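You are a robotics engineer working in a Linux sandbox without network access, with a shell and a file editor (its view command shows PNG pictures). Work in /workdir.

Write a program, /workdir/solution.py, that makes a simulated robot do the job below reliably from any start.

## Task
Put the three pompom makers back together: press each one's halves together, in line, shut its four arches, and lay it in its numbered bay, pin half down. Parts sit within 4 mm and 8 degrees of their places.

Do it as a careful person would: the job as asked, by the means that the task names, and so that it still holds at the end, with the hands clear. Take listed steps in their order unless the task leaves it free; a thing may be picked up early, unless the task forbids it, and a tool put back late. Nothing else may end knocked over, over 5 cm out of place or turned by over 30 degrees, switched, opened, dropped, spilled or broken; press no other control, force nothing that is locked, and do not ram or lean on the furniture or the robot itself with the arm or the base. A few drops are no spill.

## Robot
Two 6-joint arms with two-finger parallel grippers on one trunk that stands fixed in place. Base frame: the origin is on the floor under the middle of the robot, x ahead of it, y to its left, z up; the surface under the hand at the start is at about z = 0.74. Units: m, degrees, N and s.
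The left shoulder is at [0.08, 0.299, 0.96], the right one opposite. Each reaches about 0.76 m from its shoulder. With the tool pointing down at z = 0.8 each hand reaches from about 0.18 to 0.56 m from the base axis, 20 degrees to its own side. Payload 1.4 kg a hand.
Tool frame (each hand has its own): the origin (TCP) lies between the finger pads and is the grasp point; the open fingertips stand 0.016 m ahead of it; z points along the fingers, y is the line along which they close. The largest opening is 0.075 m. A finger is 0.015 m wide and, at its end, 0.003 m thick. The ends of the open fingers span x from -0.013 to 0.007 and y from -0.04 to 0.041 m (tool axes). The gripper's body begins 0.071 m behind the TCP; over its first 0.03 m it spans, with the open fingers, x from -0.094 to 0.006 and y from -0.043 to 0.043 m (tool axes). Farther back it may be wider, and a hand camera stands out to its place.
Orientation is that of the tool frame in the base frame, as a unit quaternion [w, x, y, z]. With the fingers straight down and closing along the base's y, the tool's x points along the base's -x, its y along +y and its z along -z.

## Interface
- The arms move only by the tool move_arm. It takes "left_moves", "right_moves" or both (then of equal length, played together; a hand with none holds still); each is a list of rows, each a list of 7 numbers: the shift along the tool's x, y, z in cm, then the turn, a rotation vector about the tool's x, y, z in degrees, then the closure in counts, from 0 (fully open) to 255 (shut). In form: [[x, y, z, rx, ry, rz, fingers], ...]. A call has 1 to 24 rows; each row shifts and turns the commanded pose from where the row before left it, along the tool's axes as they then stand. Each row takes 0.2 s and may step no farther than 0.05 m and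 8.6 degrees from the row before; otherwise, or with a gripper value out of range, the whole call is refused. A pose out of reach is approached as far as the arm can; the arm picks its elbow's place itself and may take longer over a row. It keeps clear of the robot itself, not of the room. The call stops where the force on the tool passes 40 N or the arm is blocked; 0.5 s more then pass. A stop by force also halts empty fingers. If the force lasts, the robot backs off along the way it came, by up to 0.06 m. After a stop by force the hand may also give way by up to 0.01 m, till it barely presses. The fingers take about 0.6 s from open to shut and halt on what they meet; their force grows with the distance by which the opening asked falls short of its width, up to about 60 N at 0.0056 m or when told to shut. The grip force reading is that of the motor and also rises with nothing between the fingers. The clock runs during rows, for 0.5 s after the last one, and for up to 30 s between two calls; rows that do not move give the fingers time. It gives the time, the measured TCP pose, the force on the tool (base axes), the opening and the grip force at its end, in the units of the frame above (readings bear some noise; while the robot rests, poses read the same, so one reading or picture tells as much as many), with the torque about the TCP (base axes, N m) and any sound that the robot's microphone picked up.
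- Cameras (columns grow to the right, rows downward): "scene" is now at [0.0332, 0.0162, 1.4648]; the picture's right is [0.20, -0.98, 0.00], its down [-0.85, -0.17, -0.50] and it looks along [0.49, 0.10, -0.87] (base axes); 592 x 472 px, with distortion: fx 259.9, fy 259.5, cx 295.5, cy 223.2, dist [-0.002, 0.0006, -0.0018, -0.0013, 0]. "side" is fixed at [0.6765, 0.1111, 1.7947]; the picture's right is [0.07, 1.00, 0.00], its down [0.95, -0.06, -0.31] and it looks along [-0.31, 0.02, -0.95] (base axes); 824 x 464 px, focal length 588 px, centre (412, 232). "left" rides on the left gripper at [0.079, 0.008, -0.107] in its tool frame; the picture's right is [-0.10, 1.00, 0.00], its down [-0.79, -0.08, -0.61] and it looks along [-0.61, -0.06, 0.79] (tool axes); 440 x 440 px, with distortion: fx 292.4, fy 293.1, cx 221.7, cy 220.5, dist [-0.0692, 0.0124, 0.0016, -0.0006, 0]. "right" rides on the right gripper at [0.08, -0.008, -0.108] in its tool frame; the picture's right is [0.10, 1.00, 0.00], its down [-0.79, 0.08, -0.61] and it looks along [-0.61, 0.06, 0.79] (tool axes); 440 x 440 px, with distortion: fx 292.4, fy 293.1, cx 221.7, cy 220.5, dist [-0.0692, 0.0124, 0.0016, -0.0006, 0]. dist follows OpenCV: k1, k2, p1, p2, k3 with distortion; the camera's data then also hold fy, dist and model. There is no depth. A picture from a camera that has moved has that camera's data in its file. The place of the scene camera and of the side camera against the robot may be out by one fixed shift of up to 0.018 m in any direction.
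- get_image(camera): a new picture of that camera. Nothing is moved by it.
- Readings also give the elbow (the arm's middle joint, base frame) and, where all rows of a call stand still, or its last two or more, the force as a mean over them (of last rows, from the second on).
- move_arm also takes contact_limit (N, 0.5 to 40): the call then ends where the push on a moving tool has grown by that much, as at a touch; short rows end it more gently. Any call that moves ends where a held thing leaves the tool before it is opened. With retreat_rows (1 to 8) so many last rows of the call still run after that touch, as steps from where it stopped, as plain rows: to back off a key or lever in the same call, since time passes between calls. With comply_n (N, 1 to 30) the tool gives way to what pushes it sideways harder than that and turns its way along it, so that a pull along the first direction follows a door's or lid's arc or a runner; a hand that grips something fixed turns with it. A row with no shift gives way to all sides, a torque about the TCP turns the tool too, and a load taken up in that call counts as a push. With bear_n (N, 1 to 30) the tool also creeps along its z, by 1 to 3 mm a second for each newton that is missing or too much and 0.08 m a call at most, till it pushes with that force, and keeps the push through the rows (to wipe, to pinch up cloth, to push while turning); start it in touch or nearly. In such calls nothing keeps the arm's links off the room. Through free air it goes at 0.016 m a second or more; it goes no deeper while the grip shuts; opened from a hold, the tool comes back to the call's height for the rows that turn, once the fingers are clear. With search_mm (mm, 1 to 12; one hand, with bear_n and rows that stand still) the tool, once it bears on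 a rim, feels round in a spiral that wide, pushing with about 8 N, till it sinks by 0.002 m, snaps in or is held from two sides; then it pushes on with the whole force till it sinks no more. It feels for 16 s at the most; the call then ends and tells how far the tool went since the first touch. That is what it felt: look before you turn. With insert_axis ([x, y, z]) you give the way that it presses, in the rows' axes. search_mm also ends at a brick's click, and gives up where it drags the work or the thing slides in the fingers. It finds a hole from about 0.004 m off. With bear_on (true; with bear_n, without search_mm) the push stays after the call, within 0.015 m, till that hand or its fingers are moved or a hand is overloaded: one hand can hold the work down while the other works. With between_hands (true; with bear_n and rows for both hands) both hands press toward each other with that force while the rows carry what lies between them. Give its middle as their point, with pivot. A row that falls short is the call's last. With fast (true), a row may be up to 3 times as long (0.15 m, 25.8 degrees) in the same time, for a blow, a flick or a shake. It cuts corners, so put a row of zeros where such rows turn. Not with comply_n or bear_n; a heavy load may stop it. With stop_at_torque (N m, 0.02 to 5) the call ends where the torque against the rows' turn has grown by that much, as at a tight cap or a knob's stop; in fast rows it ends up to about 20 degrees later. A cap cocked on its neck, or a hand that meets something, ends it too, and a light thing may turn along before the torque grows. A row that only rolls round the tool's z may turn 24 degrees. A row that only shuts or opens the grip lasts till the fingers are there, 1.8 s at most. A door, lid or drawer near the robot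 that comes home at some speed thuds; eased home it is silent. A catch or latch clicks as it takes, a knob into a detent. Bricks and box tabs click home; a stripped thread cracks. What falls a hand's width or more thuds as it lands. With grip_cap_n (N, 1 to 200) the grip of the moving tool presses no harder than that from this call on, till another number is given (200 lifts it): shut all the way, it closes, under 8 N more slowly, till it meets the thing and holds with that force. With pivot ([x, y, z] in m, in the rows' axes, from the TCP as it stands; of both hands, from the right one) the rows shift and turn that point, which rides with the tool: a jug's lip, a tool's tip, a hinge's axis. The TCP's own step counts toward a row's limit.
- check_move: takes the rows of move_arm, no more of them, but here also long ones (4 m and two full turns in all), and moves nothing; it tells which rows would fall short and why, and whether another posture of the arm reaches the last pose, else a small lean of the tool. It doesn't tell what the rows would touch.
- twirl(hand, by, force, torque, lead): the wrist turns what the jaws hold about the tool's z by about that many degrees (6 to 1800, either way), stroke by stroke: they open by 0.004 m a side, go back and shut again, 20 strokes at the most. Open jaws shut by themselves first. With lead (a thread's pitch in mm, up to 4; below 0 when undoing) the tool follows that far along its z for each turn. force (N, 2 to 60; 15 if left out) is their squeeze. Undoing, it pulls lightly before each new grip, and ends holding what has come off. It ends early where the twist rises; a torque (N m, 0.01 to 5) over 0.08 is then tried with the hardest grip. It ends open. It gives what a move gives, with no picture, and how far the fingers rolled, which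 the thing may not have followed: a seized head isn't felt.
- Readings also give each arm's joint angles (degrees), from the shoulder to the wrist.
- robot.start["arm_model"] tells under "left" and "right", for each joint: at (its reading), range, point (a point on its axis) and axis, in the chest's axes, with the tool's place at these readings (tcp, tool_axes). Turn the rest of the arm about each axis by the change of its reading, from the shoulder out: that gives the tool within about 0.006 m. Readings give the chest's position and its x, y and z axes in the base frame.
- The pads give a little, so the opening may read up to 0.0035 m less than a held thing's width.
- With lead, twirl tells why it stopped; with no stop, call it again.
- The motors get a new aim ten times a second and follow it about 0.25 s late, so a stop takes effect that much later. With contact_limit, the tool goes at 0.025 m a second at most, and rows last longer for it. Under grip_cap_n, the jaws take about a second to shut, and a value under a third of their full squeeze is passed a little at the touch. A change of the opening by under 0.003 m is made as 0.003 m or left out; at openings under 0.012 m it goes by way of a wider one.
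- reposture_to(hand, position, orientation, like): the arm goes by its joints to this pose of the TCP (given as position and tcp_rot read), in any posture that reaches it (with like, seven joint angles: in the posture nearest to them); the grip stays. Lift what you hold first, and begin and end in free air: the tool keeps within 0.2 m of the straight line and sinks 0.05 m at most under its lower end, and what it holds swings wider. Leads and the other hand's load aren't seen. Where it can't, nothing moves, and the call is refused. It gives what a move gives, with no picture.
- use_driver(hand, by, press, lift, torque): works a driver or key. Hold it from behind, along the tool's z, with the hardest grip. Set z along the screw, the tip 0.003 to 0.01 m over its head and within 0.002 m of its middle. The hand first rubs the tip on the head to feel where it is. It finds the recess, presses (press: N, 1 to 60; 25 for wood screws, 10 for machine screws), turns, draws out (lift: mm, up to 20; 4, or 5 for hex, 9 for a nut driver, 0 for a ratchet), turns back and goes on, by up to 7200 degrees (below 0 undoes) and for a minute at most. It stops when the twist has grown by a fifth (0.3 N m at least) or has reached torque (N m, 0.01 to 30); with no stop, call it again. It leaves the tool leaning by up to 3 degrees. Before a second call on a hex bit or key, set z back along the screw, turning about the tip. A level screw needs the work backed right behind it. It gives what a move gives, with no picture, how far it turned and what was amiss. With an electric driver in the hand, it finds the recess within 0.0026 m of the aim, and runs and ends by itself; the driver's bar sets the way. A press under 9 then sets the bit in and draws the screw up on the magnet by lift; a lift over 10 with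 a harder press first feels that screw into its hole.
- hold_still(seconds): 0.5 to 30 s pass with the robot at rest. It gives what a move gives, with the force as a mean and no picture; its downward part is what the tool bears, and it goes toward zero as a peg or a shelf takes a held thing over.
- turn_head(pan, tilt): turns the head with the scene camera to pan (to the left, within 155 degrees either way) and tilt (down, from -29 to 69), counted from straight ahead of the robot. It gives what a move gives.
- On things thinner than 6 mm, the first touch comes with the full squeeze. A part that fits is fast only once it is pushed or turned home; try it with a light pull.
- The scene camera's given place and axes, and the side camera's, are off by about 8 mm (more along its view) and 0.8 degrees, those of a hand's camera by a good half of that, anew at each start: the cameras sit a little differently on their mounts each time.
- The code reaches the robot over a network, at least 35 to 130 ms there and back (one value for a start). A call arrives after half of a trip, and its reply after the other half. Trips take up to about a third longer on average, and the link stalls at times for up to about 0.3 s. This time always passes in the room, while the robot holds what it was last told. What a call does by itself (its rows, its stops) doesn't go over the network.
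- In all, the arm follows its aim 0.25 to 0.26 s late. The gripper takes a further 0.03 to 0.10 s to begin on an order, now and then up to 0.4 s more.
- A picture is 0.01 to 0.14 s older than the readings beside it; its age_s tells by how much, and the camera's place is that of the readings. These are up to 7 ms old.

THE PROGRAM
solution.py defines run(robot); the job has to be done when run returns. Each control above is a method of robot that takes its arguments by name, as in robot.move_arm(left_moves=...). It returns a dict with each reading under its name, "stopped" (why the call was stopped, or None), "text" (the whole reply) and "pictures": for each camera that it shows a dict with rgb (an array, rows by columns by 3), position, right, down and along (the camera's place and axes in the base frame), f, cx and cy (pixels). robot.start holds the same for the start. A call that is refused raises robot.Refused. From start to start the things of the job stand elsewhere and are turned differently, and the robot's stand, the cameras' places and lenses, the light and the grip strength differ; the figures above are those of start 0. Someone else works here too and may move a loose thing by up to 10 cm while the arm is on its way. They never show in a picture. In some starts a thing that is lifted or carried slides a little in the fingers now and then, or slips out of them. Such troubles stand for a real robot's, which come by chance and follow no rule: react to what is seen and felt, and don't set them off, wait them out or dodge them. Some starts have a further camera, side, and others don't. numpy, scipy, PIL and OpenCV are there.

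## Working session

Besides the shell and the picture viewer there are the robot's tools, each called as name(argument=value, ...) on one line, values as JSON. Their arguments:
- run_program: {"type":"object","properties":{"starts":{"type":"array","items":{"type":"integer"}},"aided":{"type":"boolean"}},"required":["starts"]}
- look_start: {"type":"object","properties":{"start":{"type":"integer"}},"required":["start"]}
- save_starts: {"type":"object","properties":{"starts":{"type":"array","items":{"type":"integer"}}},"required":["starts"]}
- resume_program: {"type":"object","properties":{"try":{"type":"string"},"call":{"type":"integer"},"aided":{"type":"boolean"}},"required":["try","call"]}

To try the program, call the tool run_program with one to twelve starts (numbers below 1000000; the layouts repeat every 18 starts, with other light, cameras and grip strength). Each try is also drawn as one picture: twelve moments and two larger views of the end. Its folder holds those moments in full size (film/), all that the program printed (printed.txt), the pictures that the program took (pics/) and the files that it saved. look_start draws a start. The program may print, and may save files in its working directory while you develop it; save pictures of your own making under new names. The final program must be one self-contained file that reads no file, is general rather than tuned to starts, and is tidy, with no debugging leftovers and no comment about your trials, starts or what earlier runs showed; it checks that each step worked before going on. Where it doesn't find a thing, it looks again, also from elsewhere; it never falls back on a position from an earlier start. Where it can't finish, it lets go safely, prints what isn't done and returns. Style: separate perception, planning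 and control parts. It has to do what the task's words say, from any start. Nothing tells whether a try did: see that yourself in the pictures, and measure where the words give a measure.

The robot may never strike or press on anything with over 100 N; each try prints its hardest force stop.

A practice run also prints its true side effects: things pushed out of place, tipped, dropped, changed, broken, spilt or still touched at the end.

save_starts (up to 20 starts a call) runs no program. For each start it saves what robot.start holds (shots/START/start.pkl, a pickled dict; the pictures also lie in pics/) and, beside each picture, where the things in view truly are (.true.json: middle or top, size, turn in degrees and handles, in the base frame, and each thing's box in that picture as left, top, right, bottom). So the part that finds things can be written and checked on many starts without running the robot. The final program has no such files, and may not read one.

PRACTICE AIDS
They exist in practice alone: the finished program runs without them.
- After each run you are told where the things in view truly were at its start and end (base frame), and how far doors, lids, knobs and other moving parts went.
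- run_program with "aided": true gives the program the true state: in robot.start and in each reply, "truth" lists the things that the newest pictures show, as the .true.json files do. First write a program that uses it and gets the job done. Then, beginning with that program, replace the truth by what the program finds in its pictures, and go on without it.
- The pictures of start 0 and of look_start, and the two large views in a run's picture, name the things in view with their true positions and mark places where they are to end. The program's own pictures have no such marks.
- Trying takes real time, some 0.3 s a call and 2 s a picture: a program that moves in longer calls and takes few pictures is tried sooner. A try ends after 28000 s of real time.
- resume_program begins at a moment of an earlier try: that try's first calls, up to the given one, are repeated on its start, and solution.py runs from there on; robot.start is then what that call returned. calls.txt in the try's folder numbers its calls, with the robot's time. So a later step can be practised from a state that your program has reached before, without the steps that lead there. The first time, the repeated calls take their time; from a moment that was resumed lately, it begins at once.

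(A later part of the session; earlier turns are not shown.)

View /workdir/tmp/a.png

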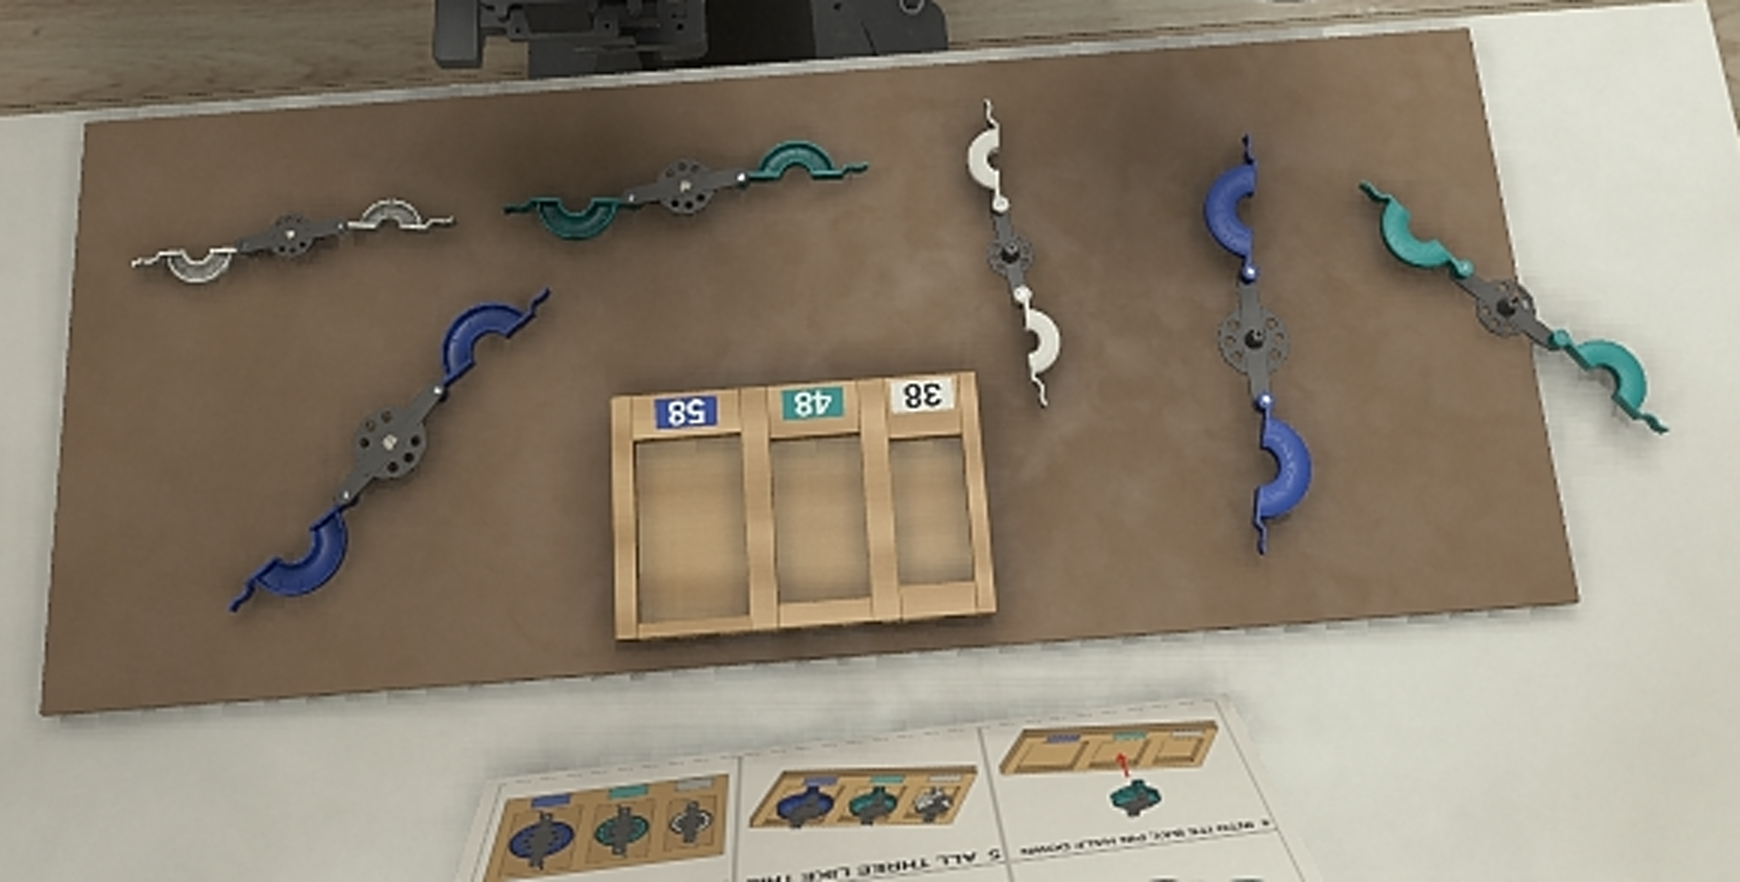

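View /workdir/tmp/b.png

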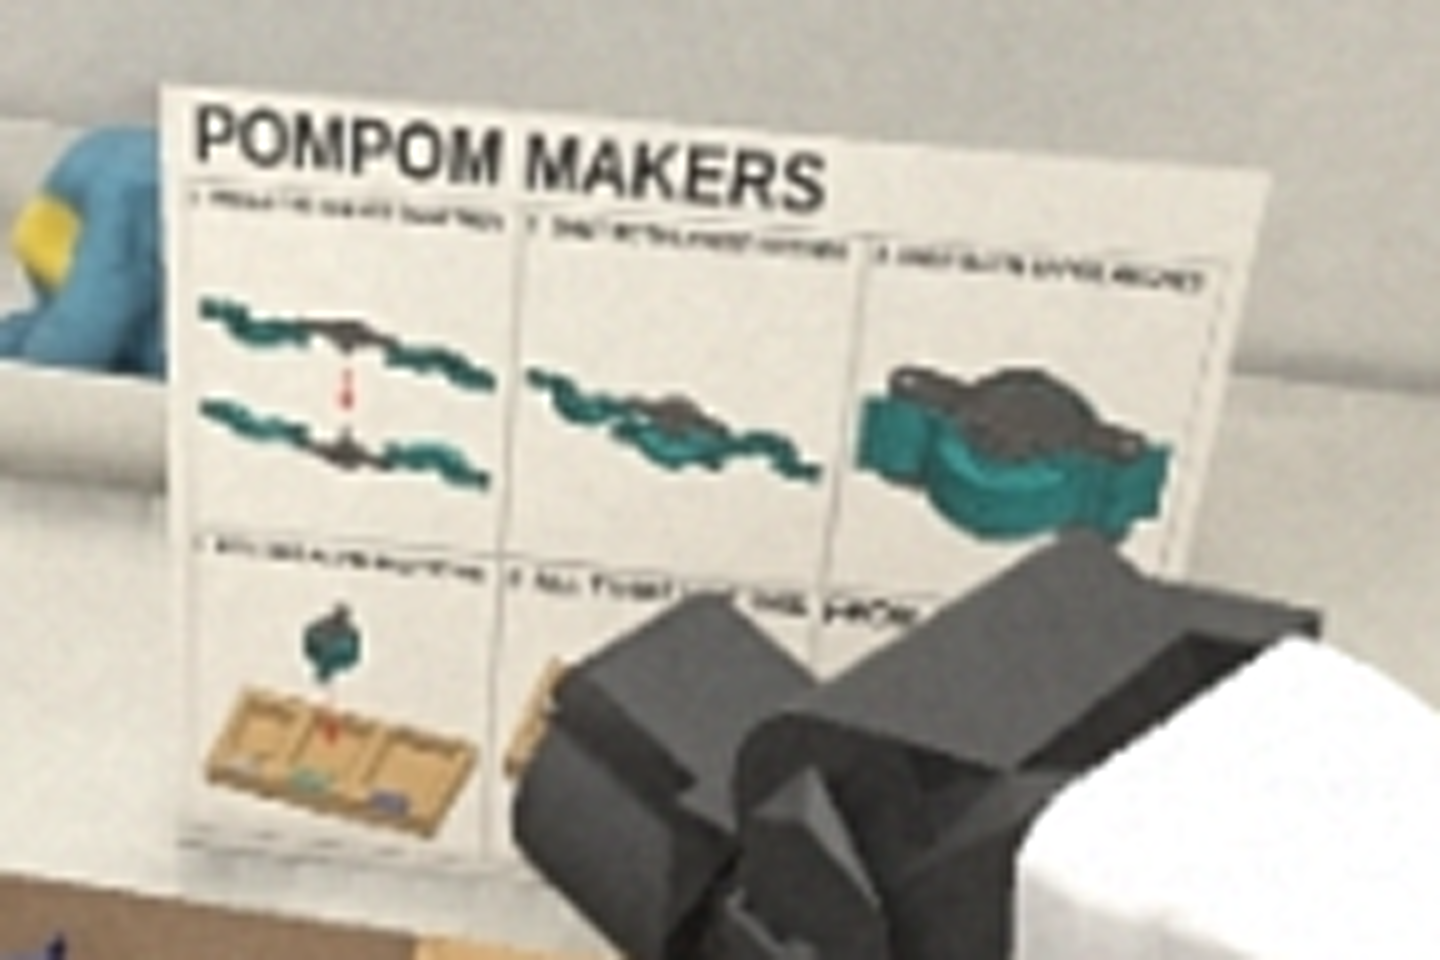

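View /workdir/tmp/c.png

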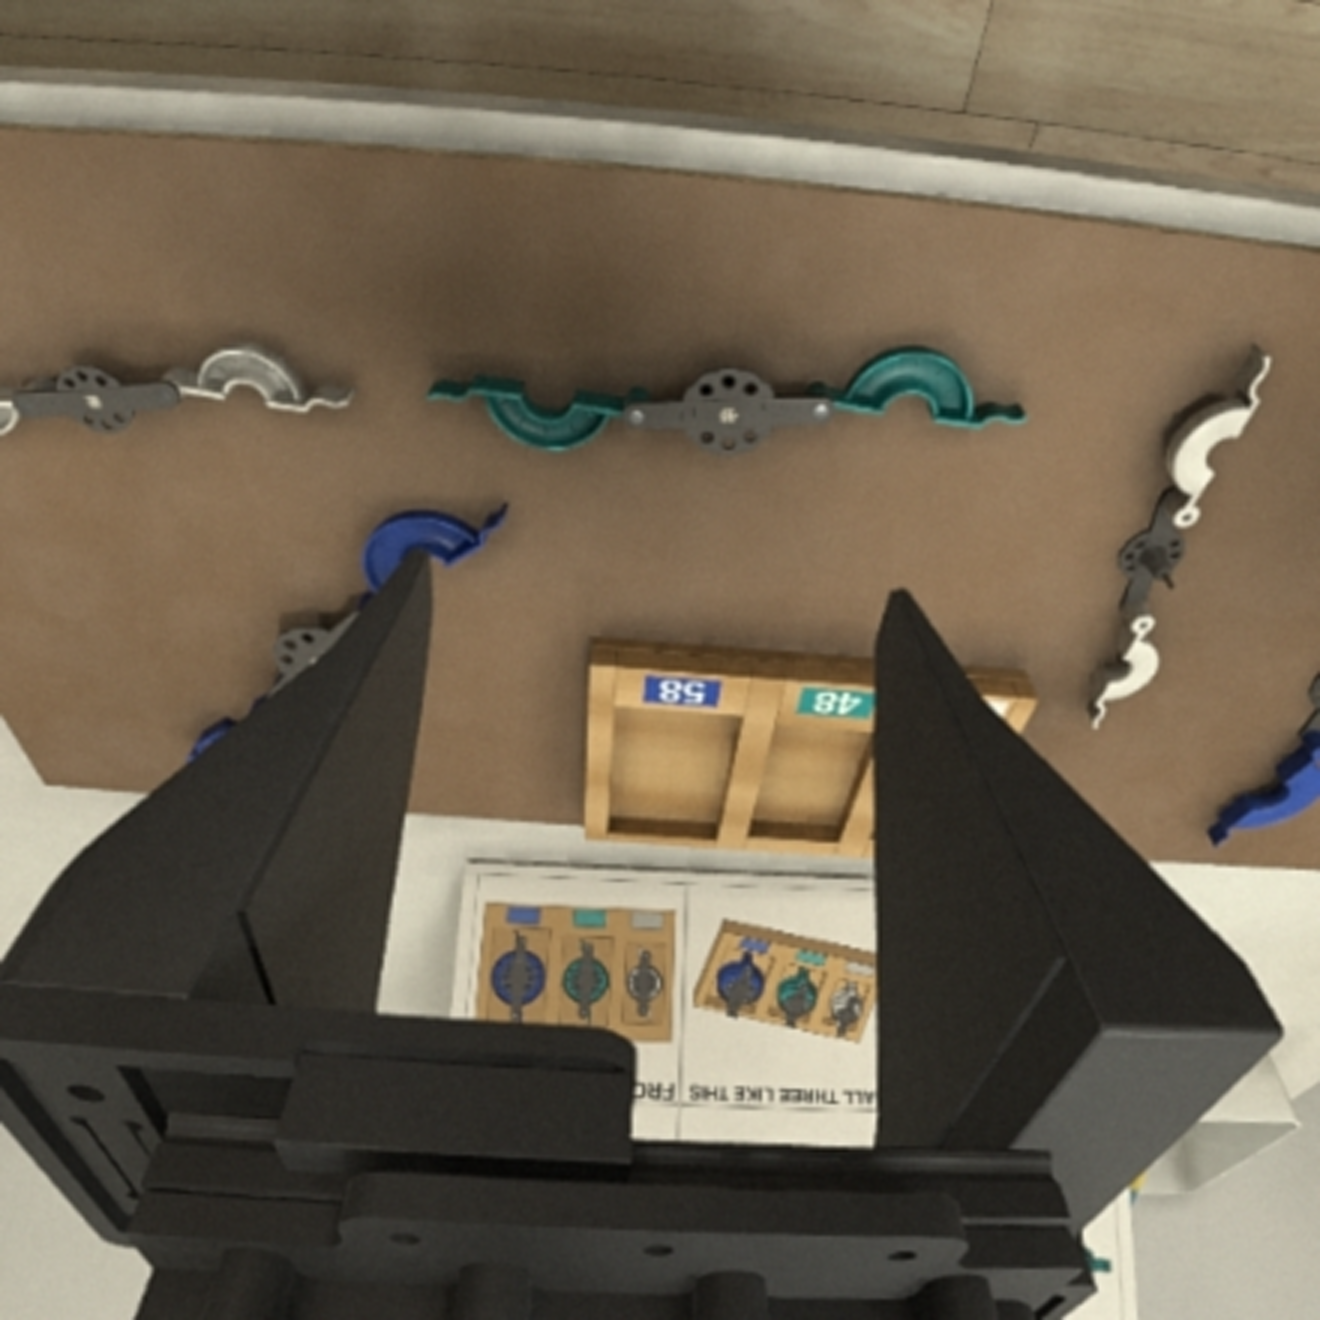

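```bash
cd /workdir; python3 -c "
import cv2, numpy as np, os
for g in range(3):
    ims=[]
    for s in range(g*6,g*6+6):
        im=cv2.imread(f'shots/{s}/pics/000_side.png')
        print(s, im.shape)
        im=cv2.resize(im,(824,464))
        cv2.putText(im,str(s),(10,30),0,1,(0,0,255),2)
        ims.append(im)
    cv2.imwrite(f'tmp/side{g}.png',np.vstack([np.hstack(ims[i:i+2]) for i in (0,2,4)]))
ims=[]
for s in range(12):
    im=cv2.imread(f'shots/{s}/pics/000_scene.png'); print(im.shape)
    im=cv2.resize(im,(592,472))[:400]
    cv2.putText(im,str(s),(10,30),0,1,(0,0,255),2)
    ims.append(im)
cv2.imwrite(f'tmp/scene.png',np.vstack([np.hstack(ims[i:i+3]) for i in (0,3,6,9)]))
"
python3 -c "
import json,glob,pickle
for s in range(18):
    T={}
    for f in glob.glob(f'/workdir/shots/{s}/pics/*.true.json'):
        for t in json.load(open(f))['things']:
            T[(t['name'],tuple(t['centre']))]=t
    st=pickle.load(open(f'/workdir/shots/{s}/start.pkl','rb'))
    print('---',s,list(st['pictures']), st['left_position'],st['right_position'],st['chest position'],st['head pan, tilt'])
    for k in sorted(T):
        t=T[k]
        if 'arch' not in k[0]: print('  ',t['name'],t['centre'],t['size'],t['yaw'])
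    print('   arches',[t['now'] for t in T.values() if 'now' in t])
"
```

```text
0 (464, 824, 3)
1 (464, 824, 3)
2 (464, 824, 3)
3 (464, 824, 3)
4 (464, 824, 3)
5 (464, 824, 3)
6 (464, 824, 3)
7 (464, 824, 3)
8 (464, 824, 3)
9 (464, 824, 3)
10 (464, 824, 3)
11 (464, 824, 3)
12 (464, 824, 3)
13 (464, 824, 3)
14 (464, 824, 3)
15 (464, 824, 3)
16 (464, 824, 3)
17 (464, 824, 3)
(472, 592, 3)
(472, 592, 3)
(472, 592, 3)
(472, 592, 3)
(472, 592, 3)
(472, 592, 3)
(472, 592, 3)
(472, 592, 3)
(472, 592, 3)
(472, 592, 3)
(472, 592, 3)
(472, 592, 3)
--- 0 ['scene', 'right', 'left', 'side'] [0.2698, 0.2886, 1.0301] [0.27, -0.0268, 0.9686] [0.0001, 0.0001, 0.9602] [11.6, 60.0]
   maker holder [0.53, 0.067, 0.759] [0.214, 0.138, 0.021] -90.0
   pin half [0.386, 0.203, 0.762] [0.069, 0.028, 0.026] 8.0
   pin half [0.441, 0.498, 0.762] [0.079, 0.035, 0.026] -133.0
   pin half [0.45, 0.344, 0.762] [0.089, 0.043, 0.026] -1.0
   socket half [0.332, 0.008, 0.757] [0.079, 0.035, 0.016] -83.0
   socket half [0.346, -0.232, 0.757] [0.069, 0.028, 0.016] 98.0
   socket half [0.477, -0.17, 0.757] [0.089, 0.043, 0.016] -42.0
   work board [0.436, 0.07, 0.744] [0.88, 0.36, 0.009] -90.0
   arches [168.0, 170.0, 166.0, 169.0, 168.0, 170.0, 172.0, 170.0]
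--- 1 ['scene', 'right', 'left', 'side'] [0.311, 0.1202, 0.9692] [0.3428, -0.1948, 0.9685] [0.0, -0.0001, 0.96] [-7.2, 59.4]
   maker holder [0.53, -0.083, 0.759] [0.214, 0.138, 0.021] -90.0
   pin half [0.367, 0.062, 0.762] [0.069, 0.028, 0.026] -167.0
   pin half [0.395, 0.179, 0.762] [0.089, 0.043, 0.026] 32.0
   pin half [0.403, 0.371, 0.758] [0.079, 0.035, 0.026] 7.0
   socket half [0.352, -0.153, 0.757] [0.069, 0.028, 0.016] 143.0
   socket half [0.394, -0.463, 0.757] [0.089, 0.043, 0.016] -145.0
   socket half [0.399, -0.305, 0.757] [0.079, 0.035, 0.016] -159.0
   work board [0.436, -0.08, 0.744] [0.88, 0.36, 0.009] -90.0
   arches [170.0, 172.0, 171.0, 166.0, 168.0, 168.0, 170.0, 168.0]
--- 2 ['scene', 'right', 'left', 'side'] [0.3023, 0.1393, 0.9688] [0.3111, -0.1182, 1.0006] [-0.0, -0.0, 0.9599] [-10.5, 62.3]
   maker holder [0.48, -0.083, 0.759] [0.214, 0.138, 0.021] -90.0
   pin half [0.37, 0.116, 0.762] [0.069, 0.028, 0.026] 16.0
   pin half [0.39, 0.206, 0.762] [0.089, 0.043, 0.026] 174.0
   pin half [0.409, 0.299, 0.762] [0.079, 0.035, 0.026] 18.0
   socket half [0.302, -0.108, 0.757] [0.079, 0.035, 0.016] -121.0
   socket half [0.339, -0.368, 0.757] [0.089, 0.043, 0.016] 8.0
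   socket half [0.38, -0.526, 0.755] [0.069, 0.028, 0.016] 125.0
   work board [0.386, -0.08, 0.744] [0.88, 0.36, 0.009] -90.0
   arches [168.0, 168.0, 172.0, 168.0, 170.0, 169.0, 170.0, 170.0]
--- 3 ['scene', 'right', 'left', 'side'] [0.2266, 0.4999, 1.0147] [0.2889, -0.4196, 0.9668] [-0.0002, 0.0, 0.9601] [-6.2, 57.7]
   pin half [0.436, 0.08, 0.762] [0.069, 0.028, 0.026] 83.0
   pin half [0.48, 0.328, 0.762] [0.089, 0.043, 0.026] -38.0
   pin half [0.601, 0.445, 0.762] [0.079, 0.035, 0.026] -135.0
   pompom kit box [0.444, -0.709, 0.758] [0.085, 0.052, 0.036] 3.0
   socket half [0.452, -0.087, 0.757] [0.079, 0.035, 0.016] 157.0
   socket half [0.508, -0.257, 0.757] [0.089, 0.043, 0.016] 149.0
   socket half [0.544, -0.364, 0.757] [0.069, 0.028, 0.016] -174.0
   arches [166.0, 170.0, 170.0, 169.0, 171.0, 170.0, 168.0, 170.0, 168.0]
--- 4 ['scene', 'right', 'left', 'side'] [0.2934, 0.1594, 1.0195] [0.3199, -0.0872, 0.9731] [-0.0001, -0.0001, 0.9598] [-6.3, 61.4]
   maker holder [0.53, -0.083, 0.759] [0.214, 0.138, 0.021] -90.0
   pin half [0.334, 0.143, 0.762] [0.069, 0.028, 0.026] -43.0
   pin half [0.351, 0.241, 0.762] [0.089, 0.043, 0.026] 126.0
   pin half [0.415, 0.343, 0.762] [0.079, 0.035, 0.026] 136.0
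   socket half [0.333, -0.047, 0.757] [0.079, 0.035, 0.016] 69.0
   socket half [0.39, -0.426, 0.757] [0.069, 0.028, 0.016] 7.0
   socket half [0.427, -0.31, 0.757] [0.089, 0.043, 0.016] -158.0
   work board [0.436, -0.08, 0.744] [0.88, 0.36, 0.009] -90.0
   arches [170.0, 168.0, 168.0, 172.0, 170.0, 168.0, 169.0, 170.0]
--- 5 ['scene', 'right', 'left', 'side'] [0.2869, 0.176, 1.011] [0.2919, -0.418, 1.0065] [0.0002, -0.0001, 0.9601] [6.0, 62.1]
   maker holder [0.48, 0.017, 0.759] [0.214, 0.138, 0.021] -90.0
   pin half [0.283, 0.133, 0.762] [0.069, 0.028, 0.026] 125.0
   pin half [0.38, 0.453, 0.762] [0.079, 0.035, 0.026] 154.0
   pin half [0.416, 0.329, 0.762] [0.089, 0.043, 0.026] -16.0
   socket half [0.34, -0.259, 0.757] [0.089, 0.043, 0.016] 177.0
   socket half [0.405, -0.15, 0.757] [0.079, 0.035, 0.016] -10.0
   socket half [0.444, -0.372, 0.757] [0.069, 0.028, 0.016] 157.0
   work board [0.386, 0.02, 0.744] [0.88, 0.36, 0.009] -90.0
   arches [172.0, 168.0, 166.0, 170.0, 170.0, 169.0, 171.0, 168.0]
--- 6 ['scene', 'right', 'left', 'side'] [0.298, 0.1474, 0.9688] [0.2635, -0.4641, 0.9674] [0.0, -0.0, 0.9602] [-9.6, 66.5]
   pin half [0.361, 0.354, 0.762] [0.079, 0.035, 0.026] -88.0
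   pin half [0.388, 0.07, 0.762] [0.069, 0.028, 0.026] -18.0
   pin half [0.502, 0.24, 0.762] [0.089, 0.043, 0.026] 97.0
   socket half [0.348, -0.473, 0.757] [0.069, 0.028, 0.016] -79.0
   socket half [0.475, -0.245, 0.757] [0.079, 0.035, 0.016] -14.0
   socket half [0.505, -0.338, 0.757] [0.089, 0.043, 0.016] -7.0
   work board [0.436, -0.08, 0.744] [0.88, 0.36, 0.009] -90.0
   arches [168.0, 171.0, 166.0, 170.0, 172.0, 170.0, 169.0, 168.0, 169.0]
--- 7 ['scene', 'right', 'left', 'side'] [0.3016, 0.1447, 0.9688] [0.3191, -0.1034, 0.9684] [-0.0, -0.0002, 0.9602] [-5.5, 60.9]
   maker holder [0.53, -0.083, 0.759] [0.214, 0.138, 0.021] -90.0
   pin half [0.326, 0.312, 0.762] [0.079, 0.035, 0.026] 102.0
   pin half [0.373, 0.158, 0.762] [0.069, 0.028, 0.026] -124.0
   pin half [0.499, 0.294, 0.762] [0.089, 0.043, 0.026] -106.0
   socket half [0.363, -0.261, 0.757] [0.079, 0.035, 0.016] 29.0
   socket half [0.421, -0.338, 0.757] [0.089, 0.043, 0.016] 4.0
   socket half [0.435, -0.478, 0.757] [0.069, 0.028, 0.016] -99.0
   work board [0.436, -0.08, 0.744] [0.88, 0.36, 0.009] -90.0
   arches [172.0, 169.0, 168.0, 168.0, 168.0, 170.0, 170.0, 169.0]
--- 8 ['scene', 'right', 'left', 'side'] [0.262, 0.4625, 1.0156] [0.263, -0.461, 1.0113] [0.0001, 0.0003, 0.96] [3.6, 61.5]
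   pin half [0.517, 0.076, 0.762] [0.089, 0.043, 0.026] -166.0
   pin half [0.581, 0.292, 0.762] [0.069, 0.028, 0.026] -13.0
   pin half [0.599, 0.182, 0.762] [0.079, 0.035, 0.026] 168.0
   socket half [0.482, -0.224, 0.757] [0.079, 0.035, 0.016] 107.0
   socket half [0.522, -0.569, 0.757] [0.069, 0.028, 0.016] -60.0
   socket half [0.565, -0.469, 0.757] [0.089, 0.043, 0.016] -28.0
   arches [169.0, 171.0, 170.0, 168.0, 166.0, 168.0]
--- 9 ['scene', 'right', 'left', 'side'] [0.2869, 0.1731, 1.0033] [0.2853, -0.4288, 0.9644] [-0.0001, -0.0, 0.96] [1.8, 60.2]
   pin half [0.336, 0.115, 0.762] [0.069, 0.028, 0.026] -137.0
   pin half [0.344, 0.395, 0.762] [0.079, 0.035, 0.026] 42.0
   pin half [0.481, 0.203, 0.762] [0.089, 0.043, 0.026] 116.0
   socket half [0.412, -0.005, 0.757] [0.079, 0.035, 0.016] 103.0
   socket half [0.435, -0.412, 0.757] [0.069, 0.028, 0.016] 41.0
   socket half [0.441, -0.301, 0.757] [0.089, 0.043, 0.016] 24.0
   arches [171.0, 169.0, 168.0, 172.0, 166.0, 168.0, 169.0, 168.0, 170.0, 170.0]
--- 10 ['scene', 'right', 'left', 'side'] [0.2919, 0.1605, 1.006] [0.2835, -0.4276, 0.9642] [-0.0001, 0.0001, 0.9599] [-5.8, 54.5]
   pin half [0.429, 0.128, 0.762] [0.069, 0.028, 0.026] -1.0
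   pin half [0.43, 0.361, 0.762] [0.079, 0.035, 0.026] 11.0
   pin half [0.489, 0.221, 0.762] [0.089, 0.043, 0.026] 136.0
   socket half [0.324, -0.039, 0.757] [0.079, 0.035, 0.016] 57.0
   socket half [0.354, -0.38, 0.757] [0.069, 0.028, 0.016] 165.0
   socket half [0.421, -0.288, 0.757] [0.089, 0.043, 0.016] 4.0
   work board [0.436, -0.03, 0.744] [0.88, 0.36, 0.009] -90.0
   arches [166.0, 171.0, 169.0, 168.0, 168.0, 168.0, 172.0, 169.0, 170.0]
--- 11 ['scene', 'right', 'left', 'side'] [0.2848, 0.4317, 0.967] [0.3252, -0.2263, 0.9959] [0.0, 0.0001, 0.9599] [-9.6, 53.9]
   maker holder [0.58, -0.133, 0.759] [0.214, 0.138, 0.021] -90.0
   pin half [0.396, -0.05, 0.762] [0.069, 0.028, 0.026] -7.0
   pin half [0.434, 0.219, 0.762] [0.079, 0.035, 0.026] -149.0
   pin half [0.471, 0.132, 0.762] [0.089, 0.043, 0.026] 6.0
   socket half [0.422, -0.463, 0.757] [0.089, 0.043, 0.016] -84.0
   socket half [0.447, -0.244, 0.757] [0.079, 0.035, 0.016] 130.0
   socket half [0.486, -0.561, 0.757] [0.069, 0.028, 0.016] -102.0
   work board [0.486, -0.13, 0.744] [0.88, 0.36, 0.009] -90.0
   arches [168.0, 168.0, 170.0, 169.0, 172.0, 170.0, 169.0, 170.0]
--- 12 ['scene', 'right', 'left', 'side'] [0.2561, 0.0916, 1.0272] [0.2647, -0.4576, 1.0104] [-0.0001, -0.0001, 0.96] [3.1, 56.9]
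   pin half [0.465, 0.092, 0.762] [0.069, 0.028, 0.026] -120.0
   pin half [0.481, 0.273, 0.762] [0.089, 0.043, 0.026] -120.0
   pin half [0.559, 0.473, 0.76] [0.079, 0.035, 0.026] 35.0
   pompom kit box [0.444, -0.759, 0.758] [0.085, 0.052, 0.036] 3.0
   socket half [0.464, -0.343, 0.757] [0.079, 0.035, 0.016] -179.0
   socket half [0.486, -0.415, 0.757] [0.069, 0.028, 0.016] 22.0
   socket half [0.611, -0.244, 0.757] [0.089, 0.043, 0.016] 19.0
   work board [0.536, 0.02, 0.744] [0.88, 0.36, 0.009] -90.0
   arches [171.0, 168.0, 172.0, 168.0, 168.0, 166.0, 170.0, 169.0]
--- 13 ['scene', 'right', 'left', 'side'] [0.2604, 0.4717, 0.9674] [0.3017, -0.1418, 1.0167] [0.0001, -0.0, 0.9599] [-9.7, 55.4]
   maker holder [0.58, -0.083, 0.759] [0.214, 0.138, 0.021] -90.0
   pin half [0.395, 0.044, 0.762] [0.069, 0.028, 0.026] 73.0
   pin half [0.462, 0.344, 0.762] [0.079, 0.035, 0.026] -24.0
   pin half [0.535, 0.219, 0.762] [0.089, 0.043, 0.026] -171.0
   socket half [0.402, -0.489, 0.757] [0.069, 0.028, 0.016] -144.0
   socket half [0.438, -0.133, 0.757] [0.079, 0.035, 0.016] -73.0
   socket half [0.516, -0.415, 0.757] [0.089, 0.043, 0.016] -57.0
   work board [0.486, -0.08, 0.744] [0.88, 0.36, 0.009] -90.0
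   arches [169.0, 170.0, 168.0, 168.0, 172.0, 170.0, 169.0, 168.0]
--- 14 ['scene', 'right', 'left', 'side'] [0.3226, 0.2332, 1.0232] [0.2846, -0.4322, 0.966] [-0.0001, -0.0, 0.9599] [-2.7, 55.3]
   pin half [0.452, 0.174, 0.762] [0.069, 0.028, 0.026] -129.0
   pin half [0.521, 0.282, 0.762] [0.089, 0.043, 0.026] 6.0
   pin half [0.581, 0.377, 0.762] [0.079, 0.035, 0.026] 11.0
   socket half [0.534, -0.423, 0.757] [0.069, 0.028, 0.016] 93.0
   socket half [0.571, -0.153, 0.757] [0.079, 0.035, 0.016] -172.0
   socket half [0.582, -0.245, 0.757] [0.089, 0.043, 0.016] -169.0
   work board [0.536, 0.02, 0.744] [0.88, 0.36, 0.009] -90.0
   arches [170.0, 172.0, 168.0, 166.0, 171.0, 169.0, 170.0, 168.0, 168.0]
--- 15 ['scene', 'right', 'left', 'side'] [0.2613, 0.4687, 0.9675] [0.2665, -0.4592, 0.9879] [-0.0, 0.0, 0.9599] [5.0, 60.3]
   pin half [0.484, 0.021, 0.762] [0.069, 0.028, 0.026] 95.0
   pin half [0.504, 0.277, 0.762] [0.089, 0.043, 0.026] -161.0
   pin half [0.557, 0.393, 0.762] [0.079, 0.035, 0.026] 154.0
   socket half [0.49, -0.221, 0.757] [0.079, 0.035, 0.016] 16.0
   socket half [0.521, -0.288, 0.757] [0.089, 0.043, 0.016] 4.0
   socket half [0.54, -0.458, 0.757] [0.069, 0.028, 0.016] 162.0
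   arches [170.0, 166.0, 169.0, 168.0, 170.0, 171.0, 170.0, 169.0, 170.0, 168.0]
--- 16 ['scene', 'right', 'left', 'side'] [0.3401, 0.1984, 0.9688] [0.2892, -0.4202, 0.9655] [0.0001, 0.0001, 0.96] [12.3, 60.2]
   maker holder [0.53, 0.067, 0.759] [0.214, 0.138, 0.021] -90.0
   pin half [0.357, 0.108, 0.762] [0.069, 0.028, 0.026] -23.0
   pin half [0.381, 0.517, 0.761] [0.079, 0.035, 0.026] -148.0
   pin half [0.393, 0.231, 0.762] [0.089, 0.043, 0.026] -174.0
   socket half [0.338, -0.089, 0.757] [0.079, 0.035, 0.016] -121.0
   socket half [0.483, -0.232, 0.757] [0.089, 0.043, 0.016] 17.0
   socket half [0.484, -0.33, 0.757] [0.069, 0.028, 0.016] -163.0
   work board [0.436, 0.07, 0.744] [0.88, 0.36, 0.009] -90.0
   arches [168.0, 168.0, 172.0, 170.0, 166.0, 169.0, 170.0, 171.0]
--- 17 ['scene', 'right', 'left', 'side'] [0.2765, 0.4386, 0.9658] [0.2951, -0.1584, 1.0243] [-0.0001, -0.0, 0.96] [-3.5, 51.1]
   maker holder [0.63, -0.133, 0.759] [0.214, 0.138, 0.021] -90.0
   pin half [0.471, -0.031, 0.762] [0.069, 0.028, 0.026] 146.0
   pin half [0.521, 0.132, 0.762] [0.089, 0.043, 0.026] 6.0
   pin half [0.584, 0.271, 0.762] [0.079, 0.035, 0.026] 176.0
   socket half [0.469, -0.532, 0.757] [0.069, 0.028, 0.016] -157.0
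   socket half [0.477, -0.195, 0.757] [0.079, 0.035, 0.016] 110.0
   socket half [0.538, -0.381, 0.757] [0.089, 0.043, 0.016] 36.0
   work board [0.536, -0.13, 0.744] [0.88, 0.36, 0.009] -90.0
   arches [168.0, 172.0, 170.0, 170.0, 168.0, 170.0, 169.0, 170.0]
```

View /workdir/tmp/side0.png

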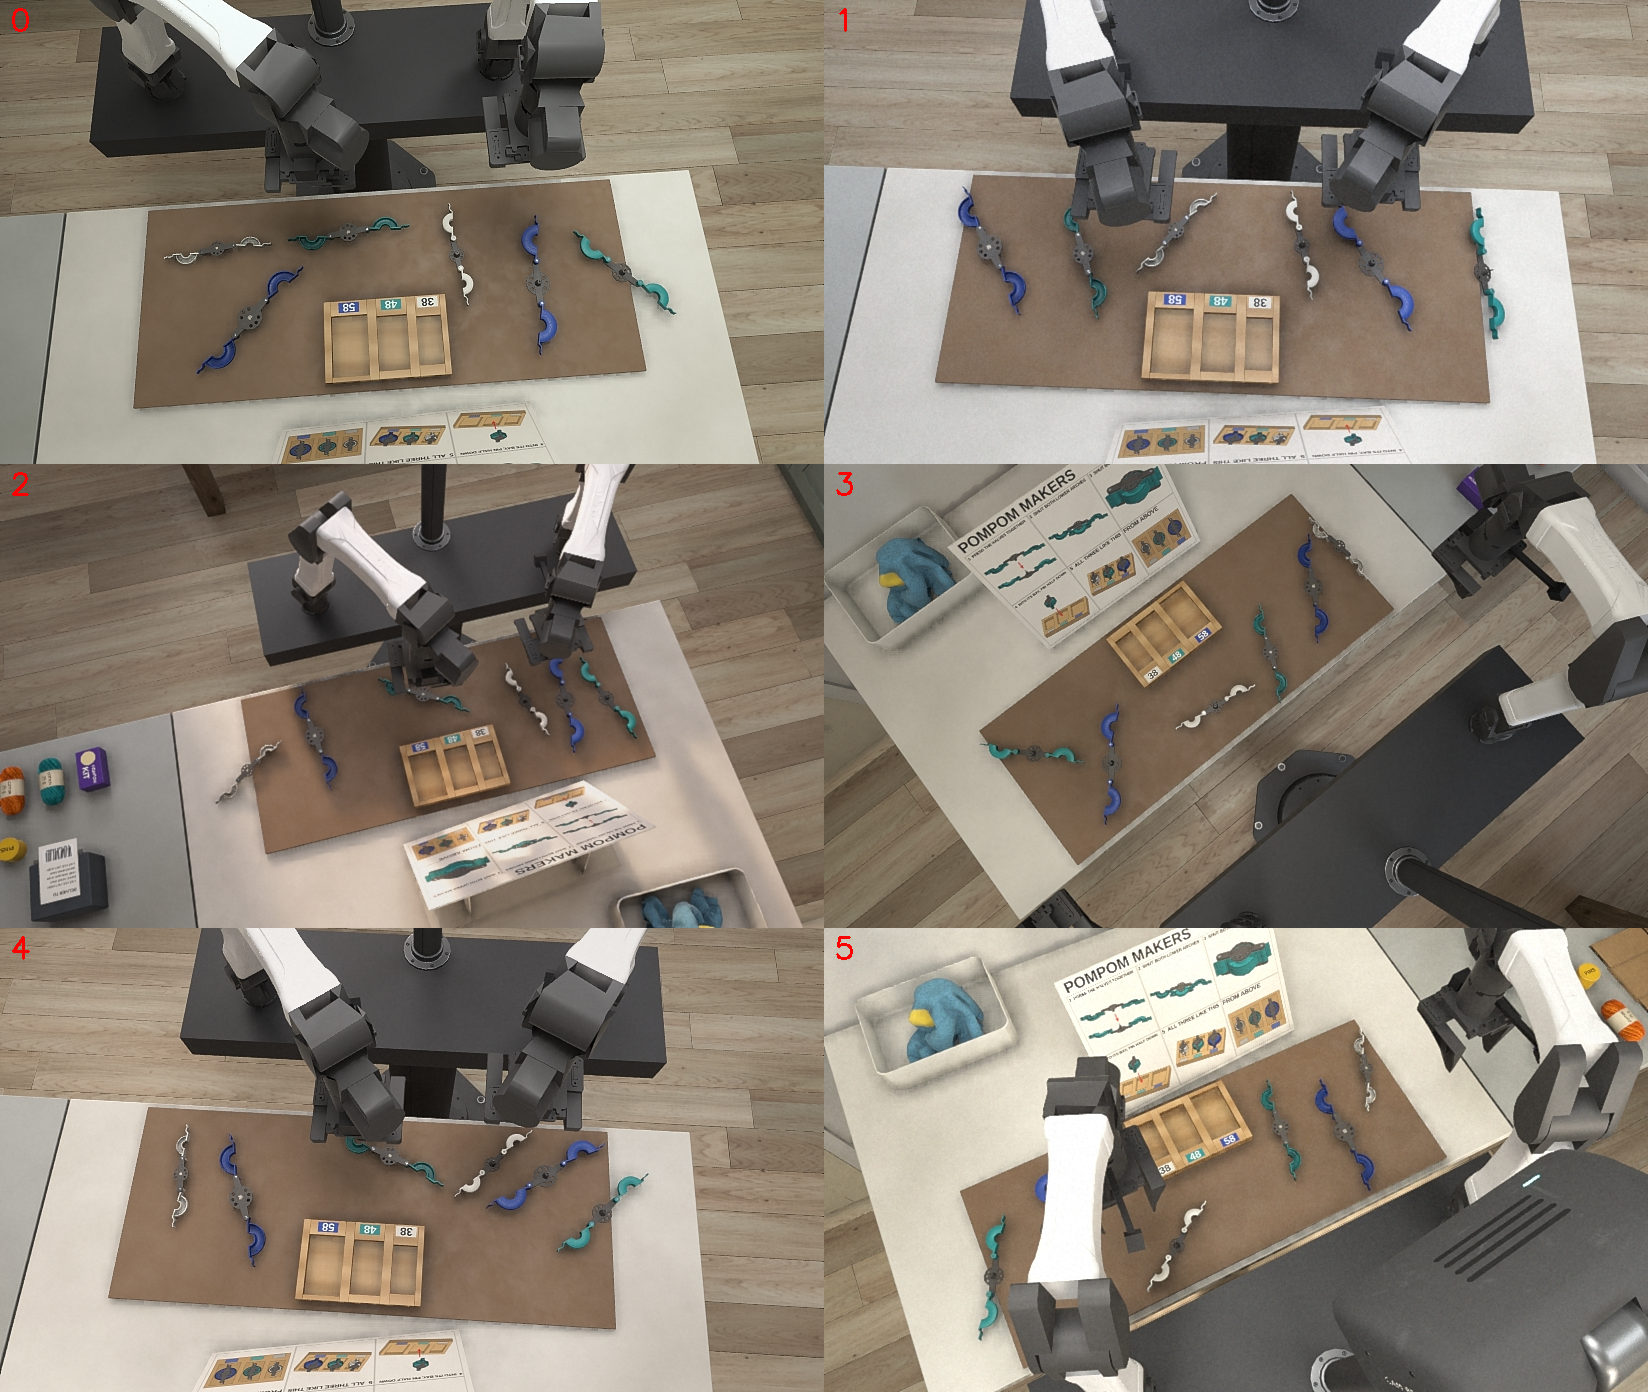

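View /workdir/tmp/scene.png

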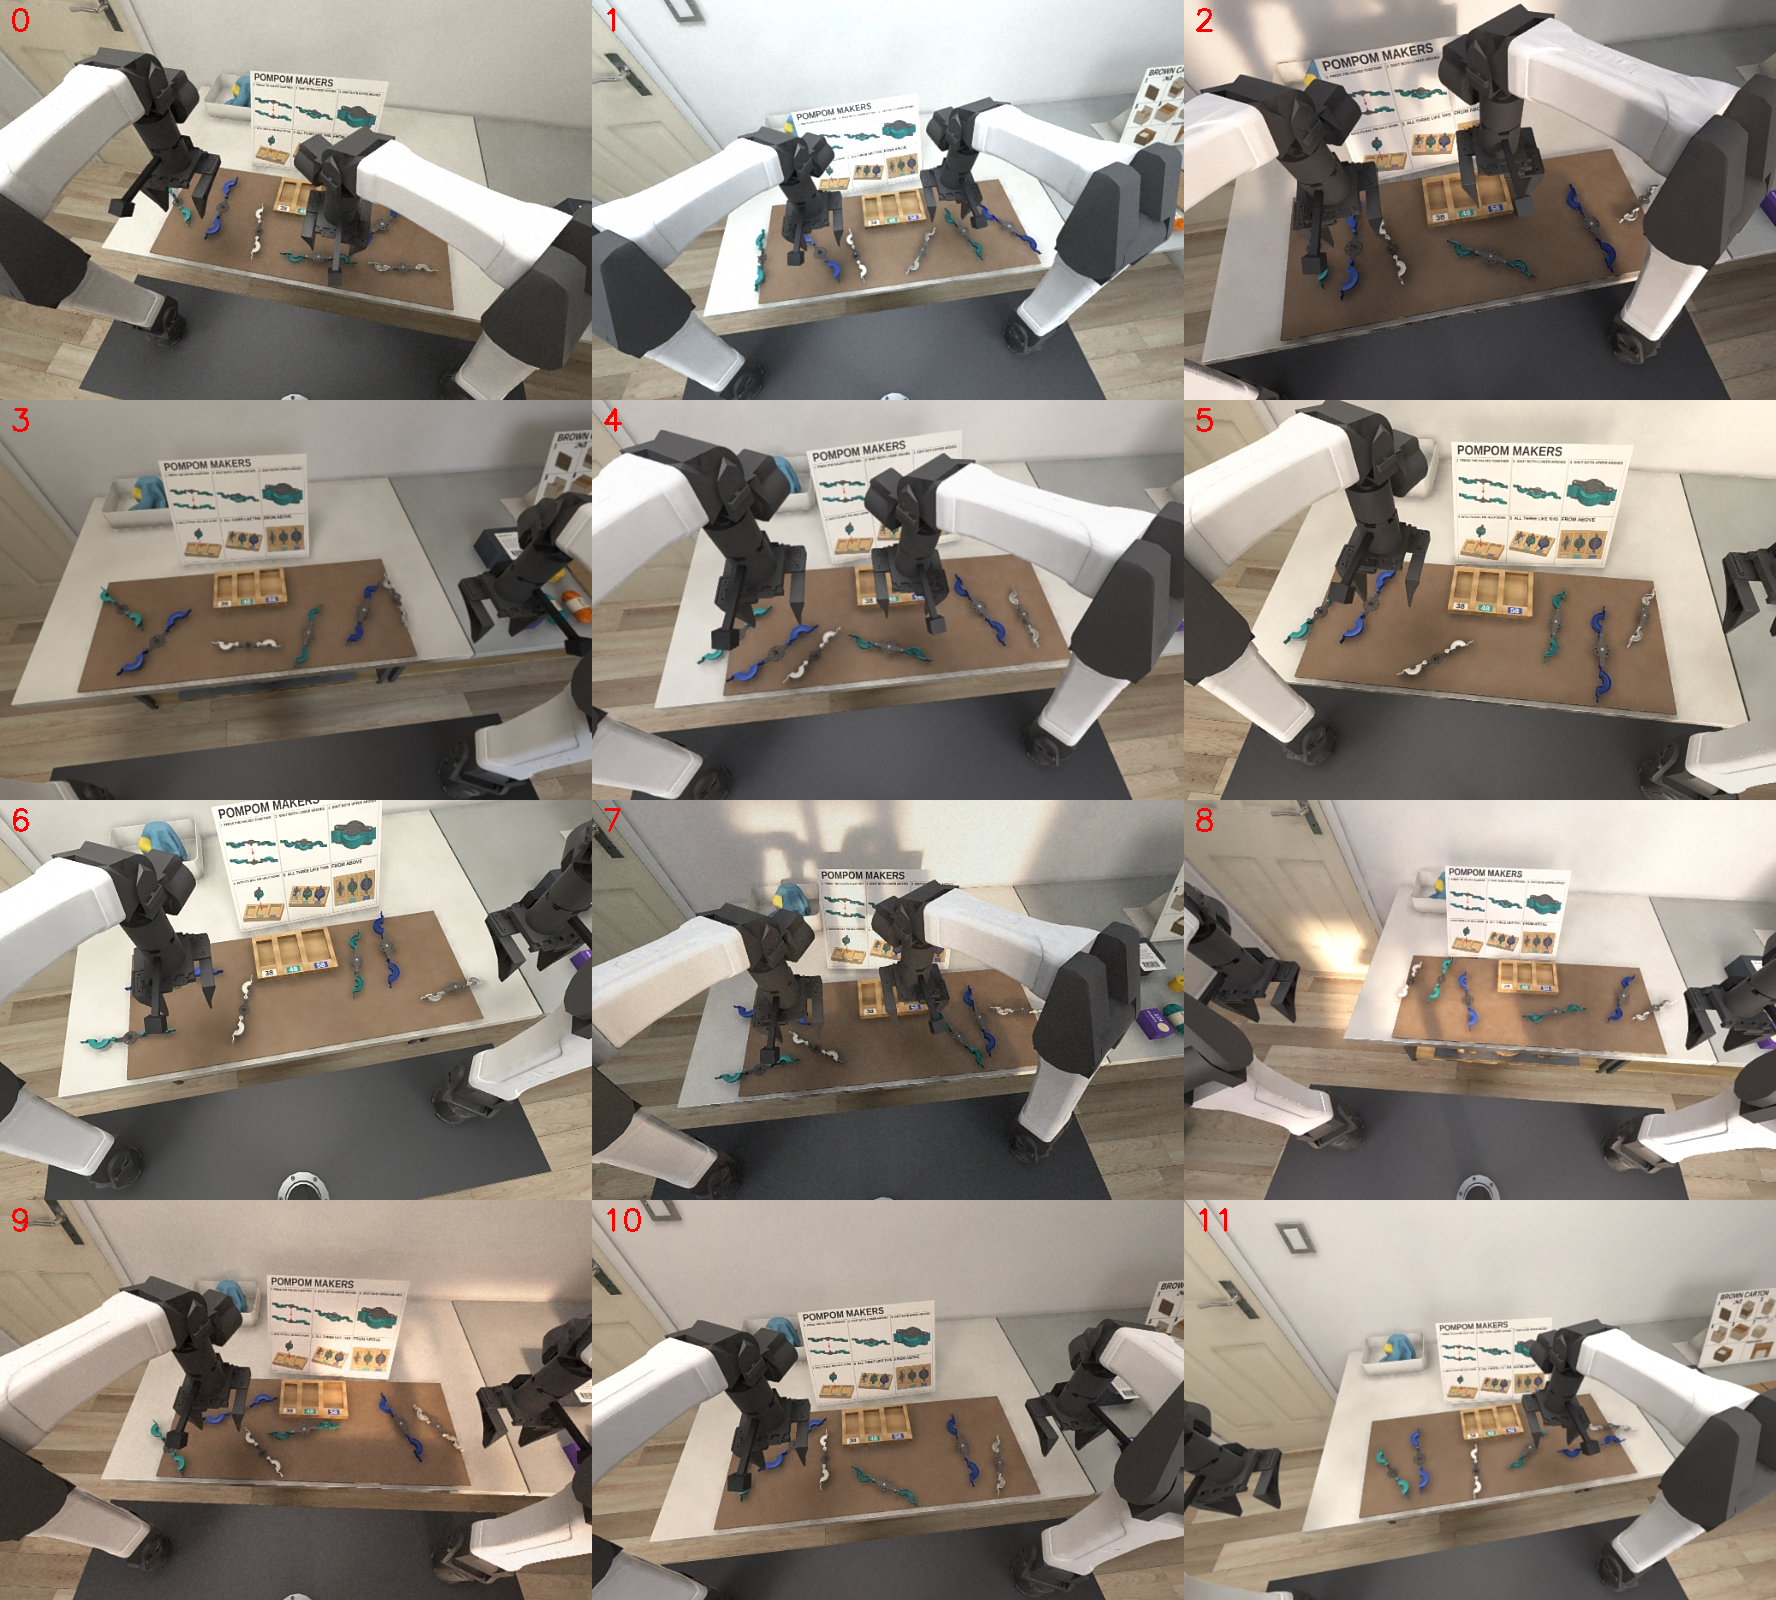

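```bash
cd /workdir; mkdir -p dev; cat > dev/base.py <<'E'
import numpy as np, cv2, pickle, time, os, sys
from scipy.spatial.transform import Rotation as Rot
np.set_printoptions(precision=4, suppress=True, linewidth=160)
def qmat(q): return Rot.from_quat([q[1],q[2],q[3],q[0]]).as_matrix()
def Rz(d): return Rot.from_euler('z',d,degrees=True).as_matrix()
def Ry(d): return Rot.from_euler('y',d,degrees=True).as_matrix()
def Rx(d): return Rot.from_euler('x',d,degrees=True).as_matrix()
DOWN=np.diag([-1.,1,-1])
def down(yaw=0,pitch=0,roll=0): return Rz(yaw)@DOWN@Ry(pitch)@Rx(roll)
class Arm:
    def __init__(s,robot,side):
        s.r=robot; s.side=side; s.last=robot.start
        s.p=np.array(robot.start[side+'_position']); s.R=qmat(robot.start[side+'_tcp_rot']); s.g=0
    def meas(s,rep=None):
        rep=rep or s.last
        return np.array(rep[s.side+'_position']), qmat(rep[s.side+'_tcp_rot'])
    def rows(s,p,R,g=None,step=0.04,ang=8,n=None):
        g=s.g if g is None else g
        rv=Rot.from_matrix(s.R.T@R).as_rotvec(degrees=True)
        n=n or max(1,int(np.ceil(max(np.linalg.norm(p-s.p)/step,np.linalg.norm(rv)/ang))))
        out=[];Rc=s.R
        for i in range(n):
            d=Rc.T@(np.array(p)-s.p)/n*100
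            out.append([*map(float,d),*map(float,rv/n),g])
            Rc=Rc@Rot.from_rotvec(rv/n,degrees=True).as_matrix()
        s.p=np.array(p,float);s.R=R;s.g=g
        return out
    def go(s,p=None,R=None,g=None,step=0.04,n=None,extra=0,**kw):
        p=s.p if p is None else np.array(p,float); R=s.R if R is None else R
        rows=s.rows(p,R,g,step,n=n)+[[0,0,0,0,0,0,s.g]]*extra
        for i in range(0,len(rows),24):
            s.last=s.r.move_arm(**{s.side+'_moves':rows[i:i+24]},**kw)
        mp,mR=s.meas()
        print(s.side,'cmd',s.p,'err mm',(mp-s.p)*1000,'rot err',Rot.from_matrix(mR@s.R.T).as_rotvec(degrees=True),'F',s.last[s.side+'_contact_force'],'gap',s.last[s.side+'_finger_gap'],s.last['stopped'],'t',s.last['clock'],list(s.last.get('pictures',{})))
        return s.last
E
cat > dev/e1.py <<'E'
def run(robot):
    print(os.getcwd(), os.listdir('.'), sys.path, os.path.exists('/workdir/dev'))
    print([a for a in dir(robot) if not a.startswith('__')])
    L=Arm(robot,'left'); R=Arm(robot,'right')
    log=[]
    def look(a,target,dist,az,el_pitch,g=0):
        # camera looks at target from dist; tool pitched by el_pitch
        Rm=down(az,el_pitch)
        cam=np.array([0.079,0.008 if a.side=='left' else -0.008,-0.107])
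        d=np.array([-0.079,-cam[1],0.107+0.05]); d/=np.linalg.norm(d)
        p=np.array(target)-Rm@(cam+d*dist)
        rep=a.go(p,Rm,g)
        if a.side not in rep.get('pictures',{}): rep=robot.get_image(camera=a.side)
        log.append(rep)
    t=[0.45,0.344,0.76]
    look(L,t,0.22,0,0); print(L.last['text']); print(L.last.keys())
    look(L,t,0.17,0,0)
    look(L,t,0.17,70,0)
    look(L,t,0.19,70,-25)
    look(L,t,0.19,70,25)
    look(L,t,0.19,-70,-25)
    L.go([0.3,0.4,0.95],down())
    t=[0.332,0.008,0.757]
    look(R,t,0.22,0,0)
    look(R,t,0.17,0,0)
    look(R,t,0.19,0,-25)
    look(R,t,0.19,0,25)
    look(R,t,0.19,80,0)
    t=[0.477,-0.17,0.757]
    look(R,t,0.22,40,0)
    look(R,t,0.17,40,0)
    look(R,t,0.19,40,-25)
    look(R,t,0.19,40,25)
    pickle.dump(log,open('log.pkl','wb'))
E
cat dev/base.py dev/e1.py > solution.py
```

```text
(no output)
```

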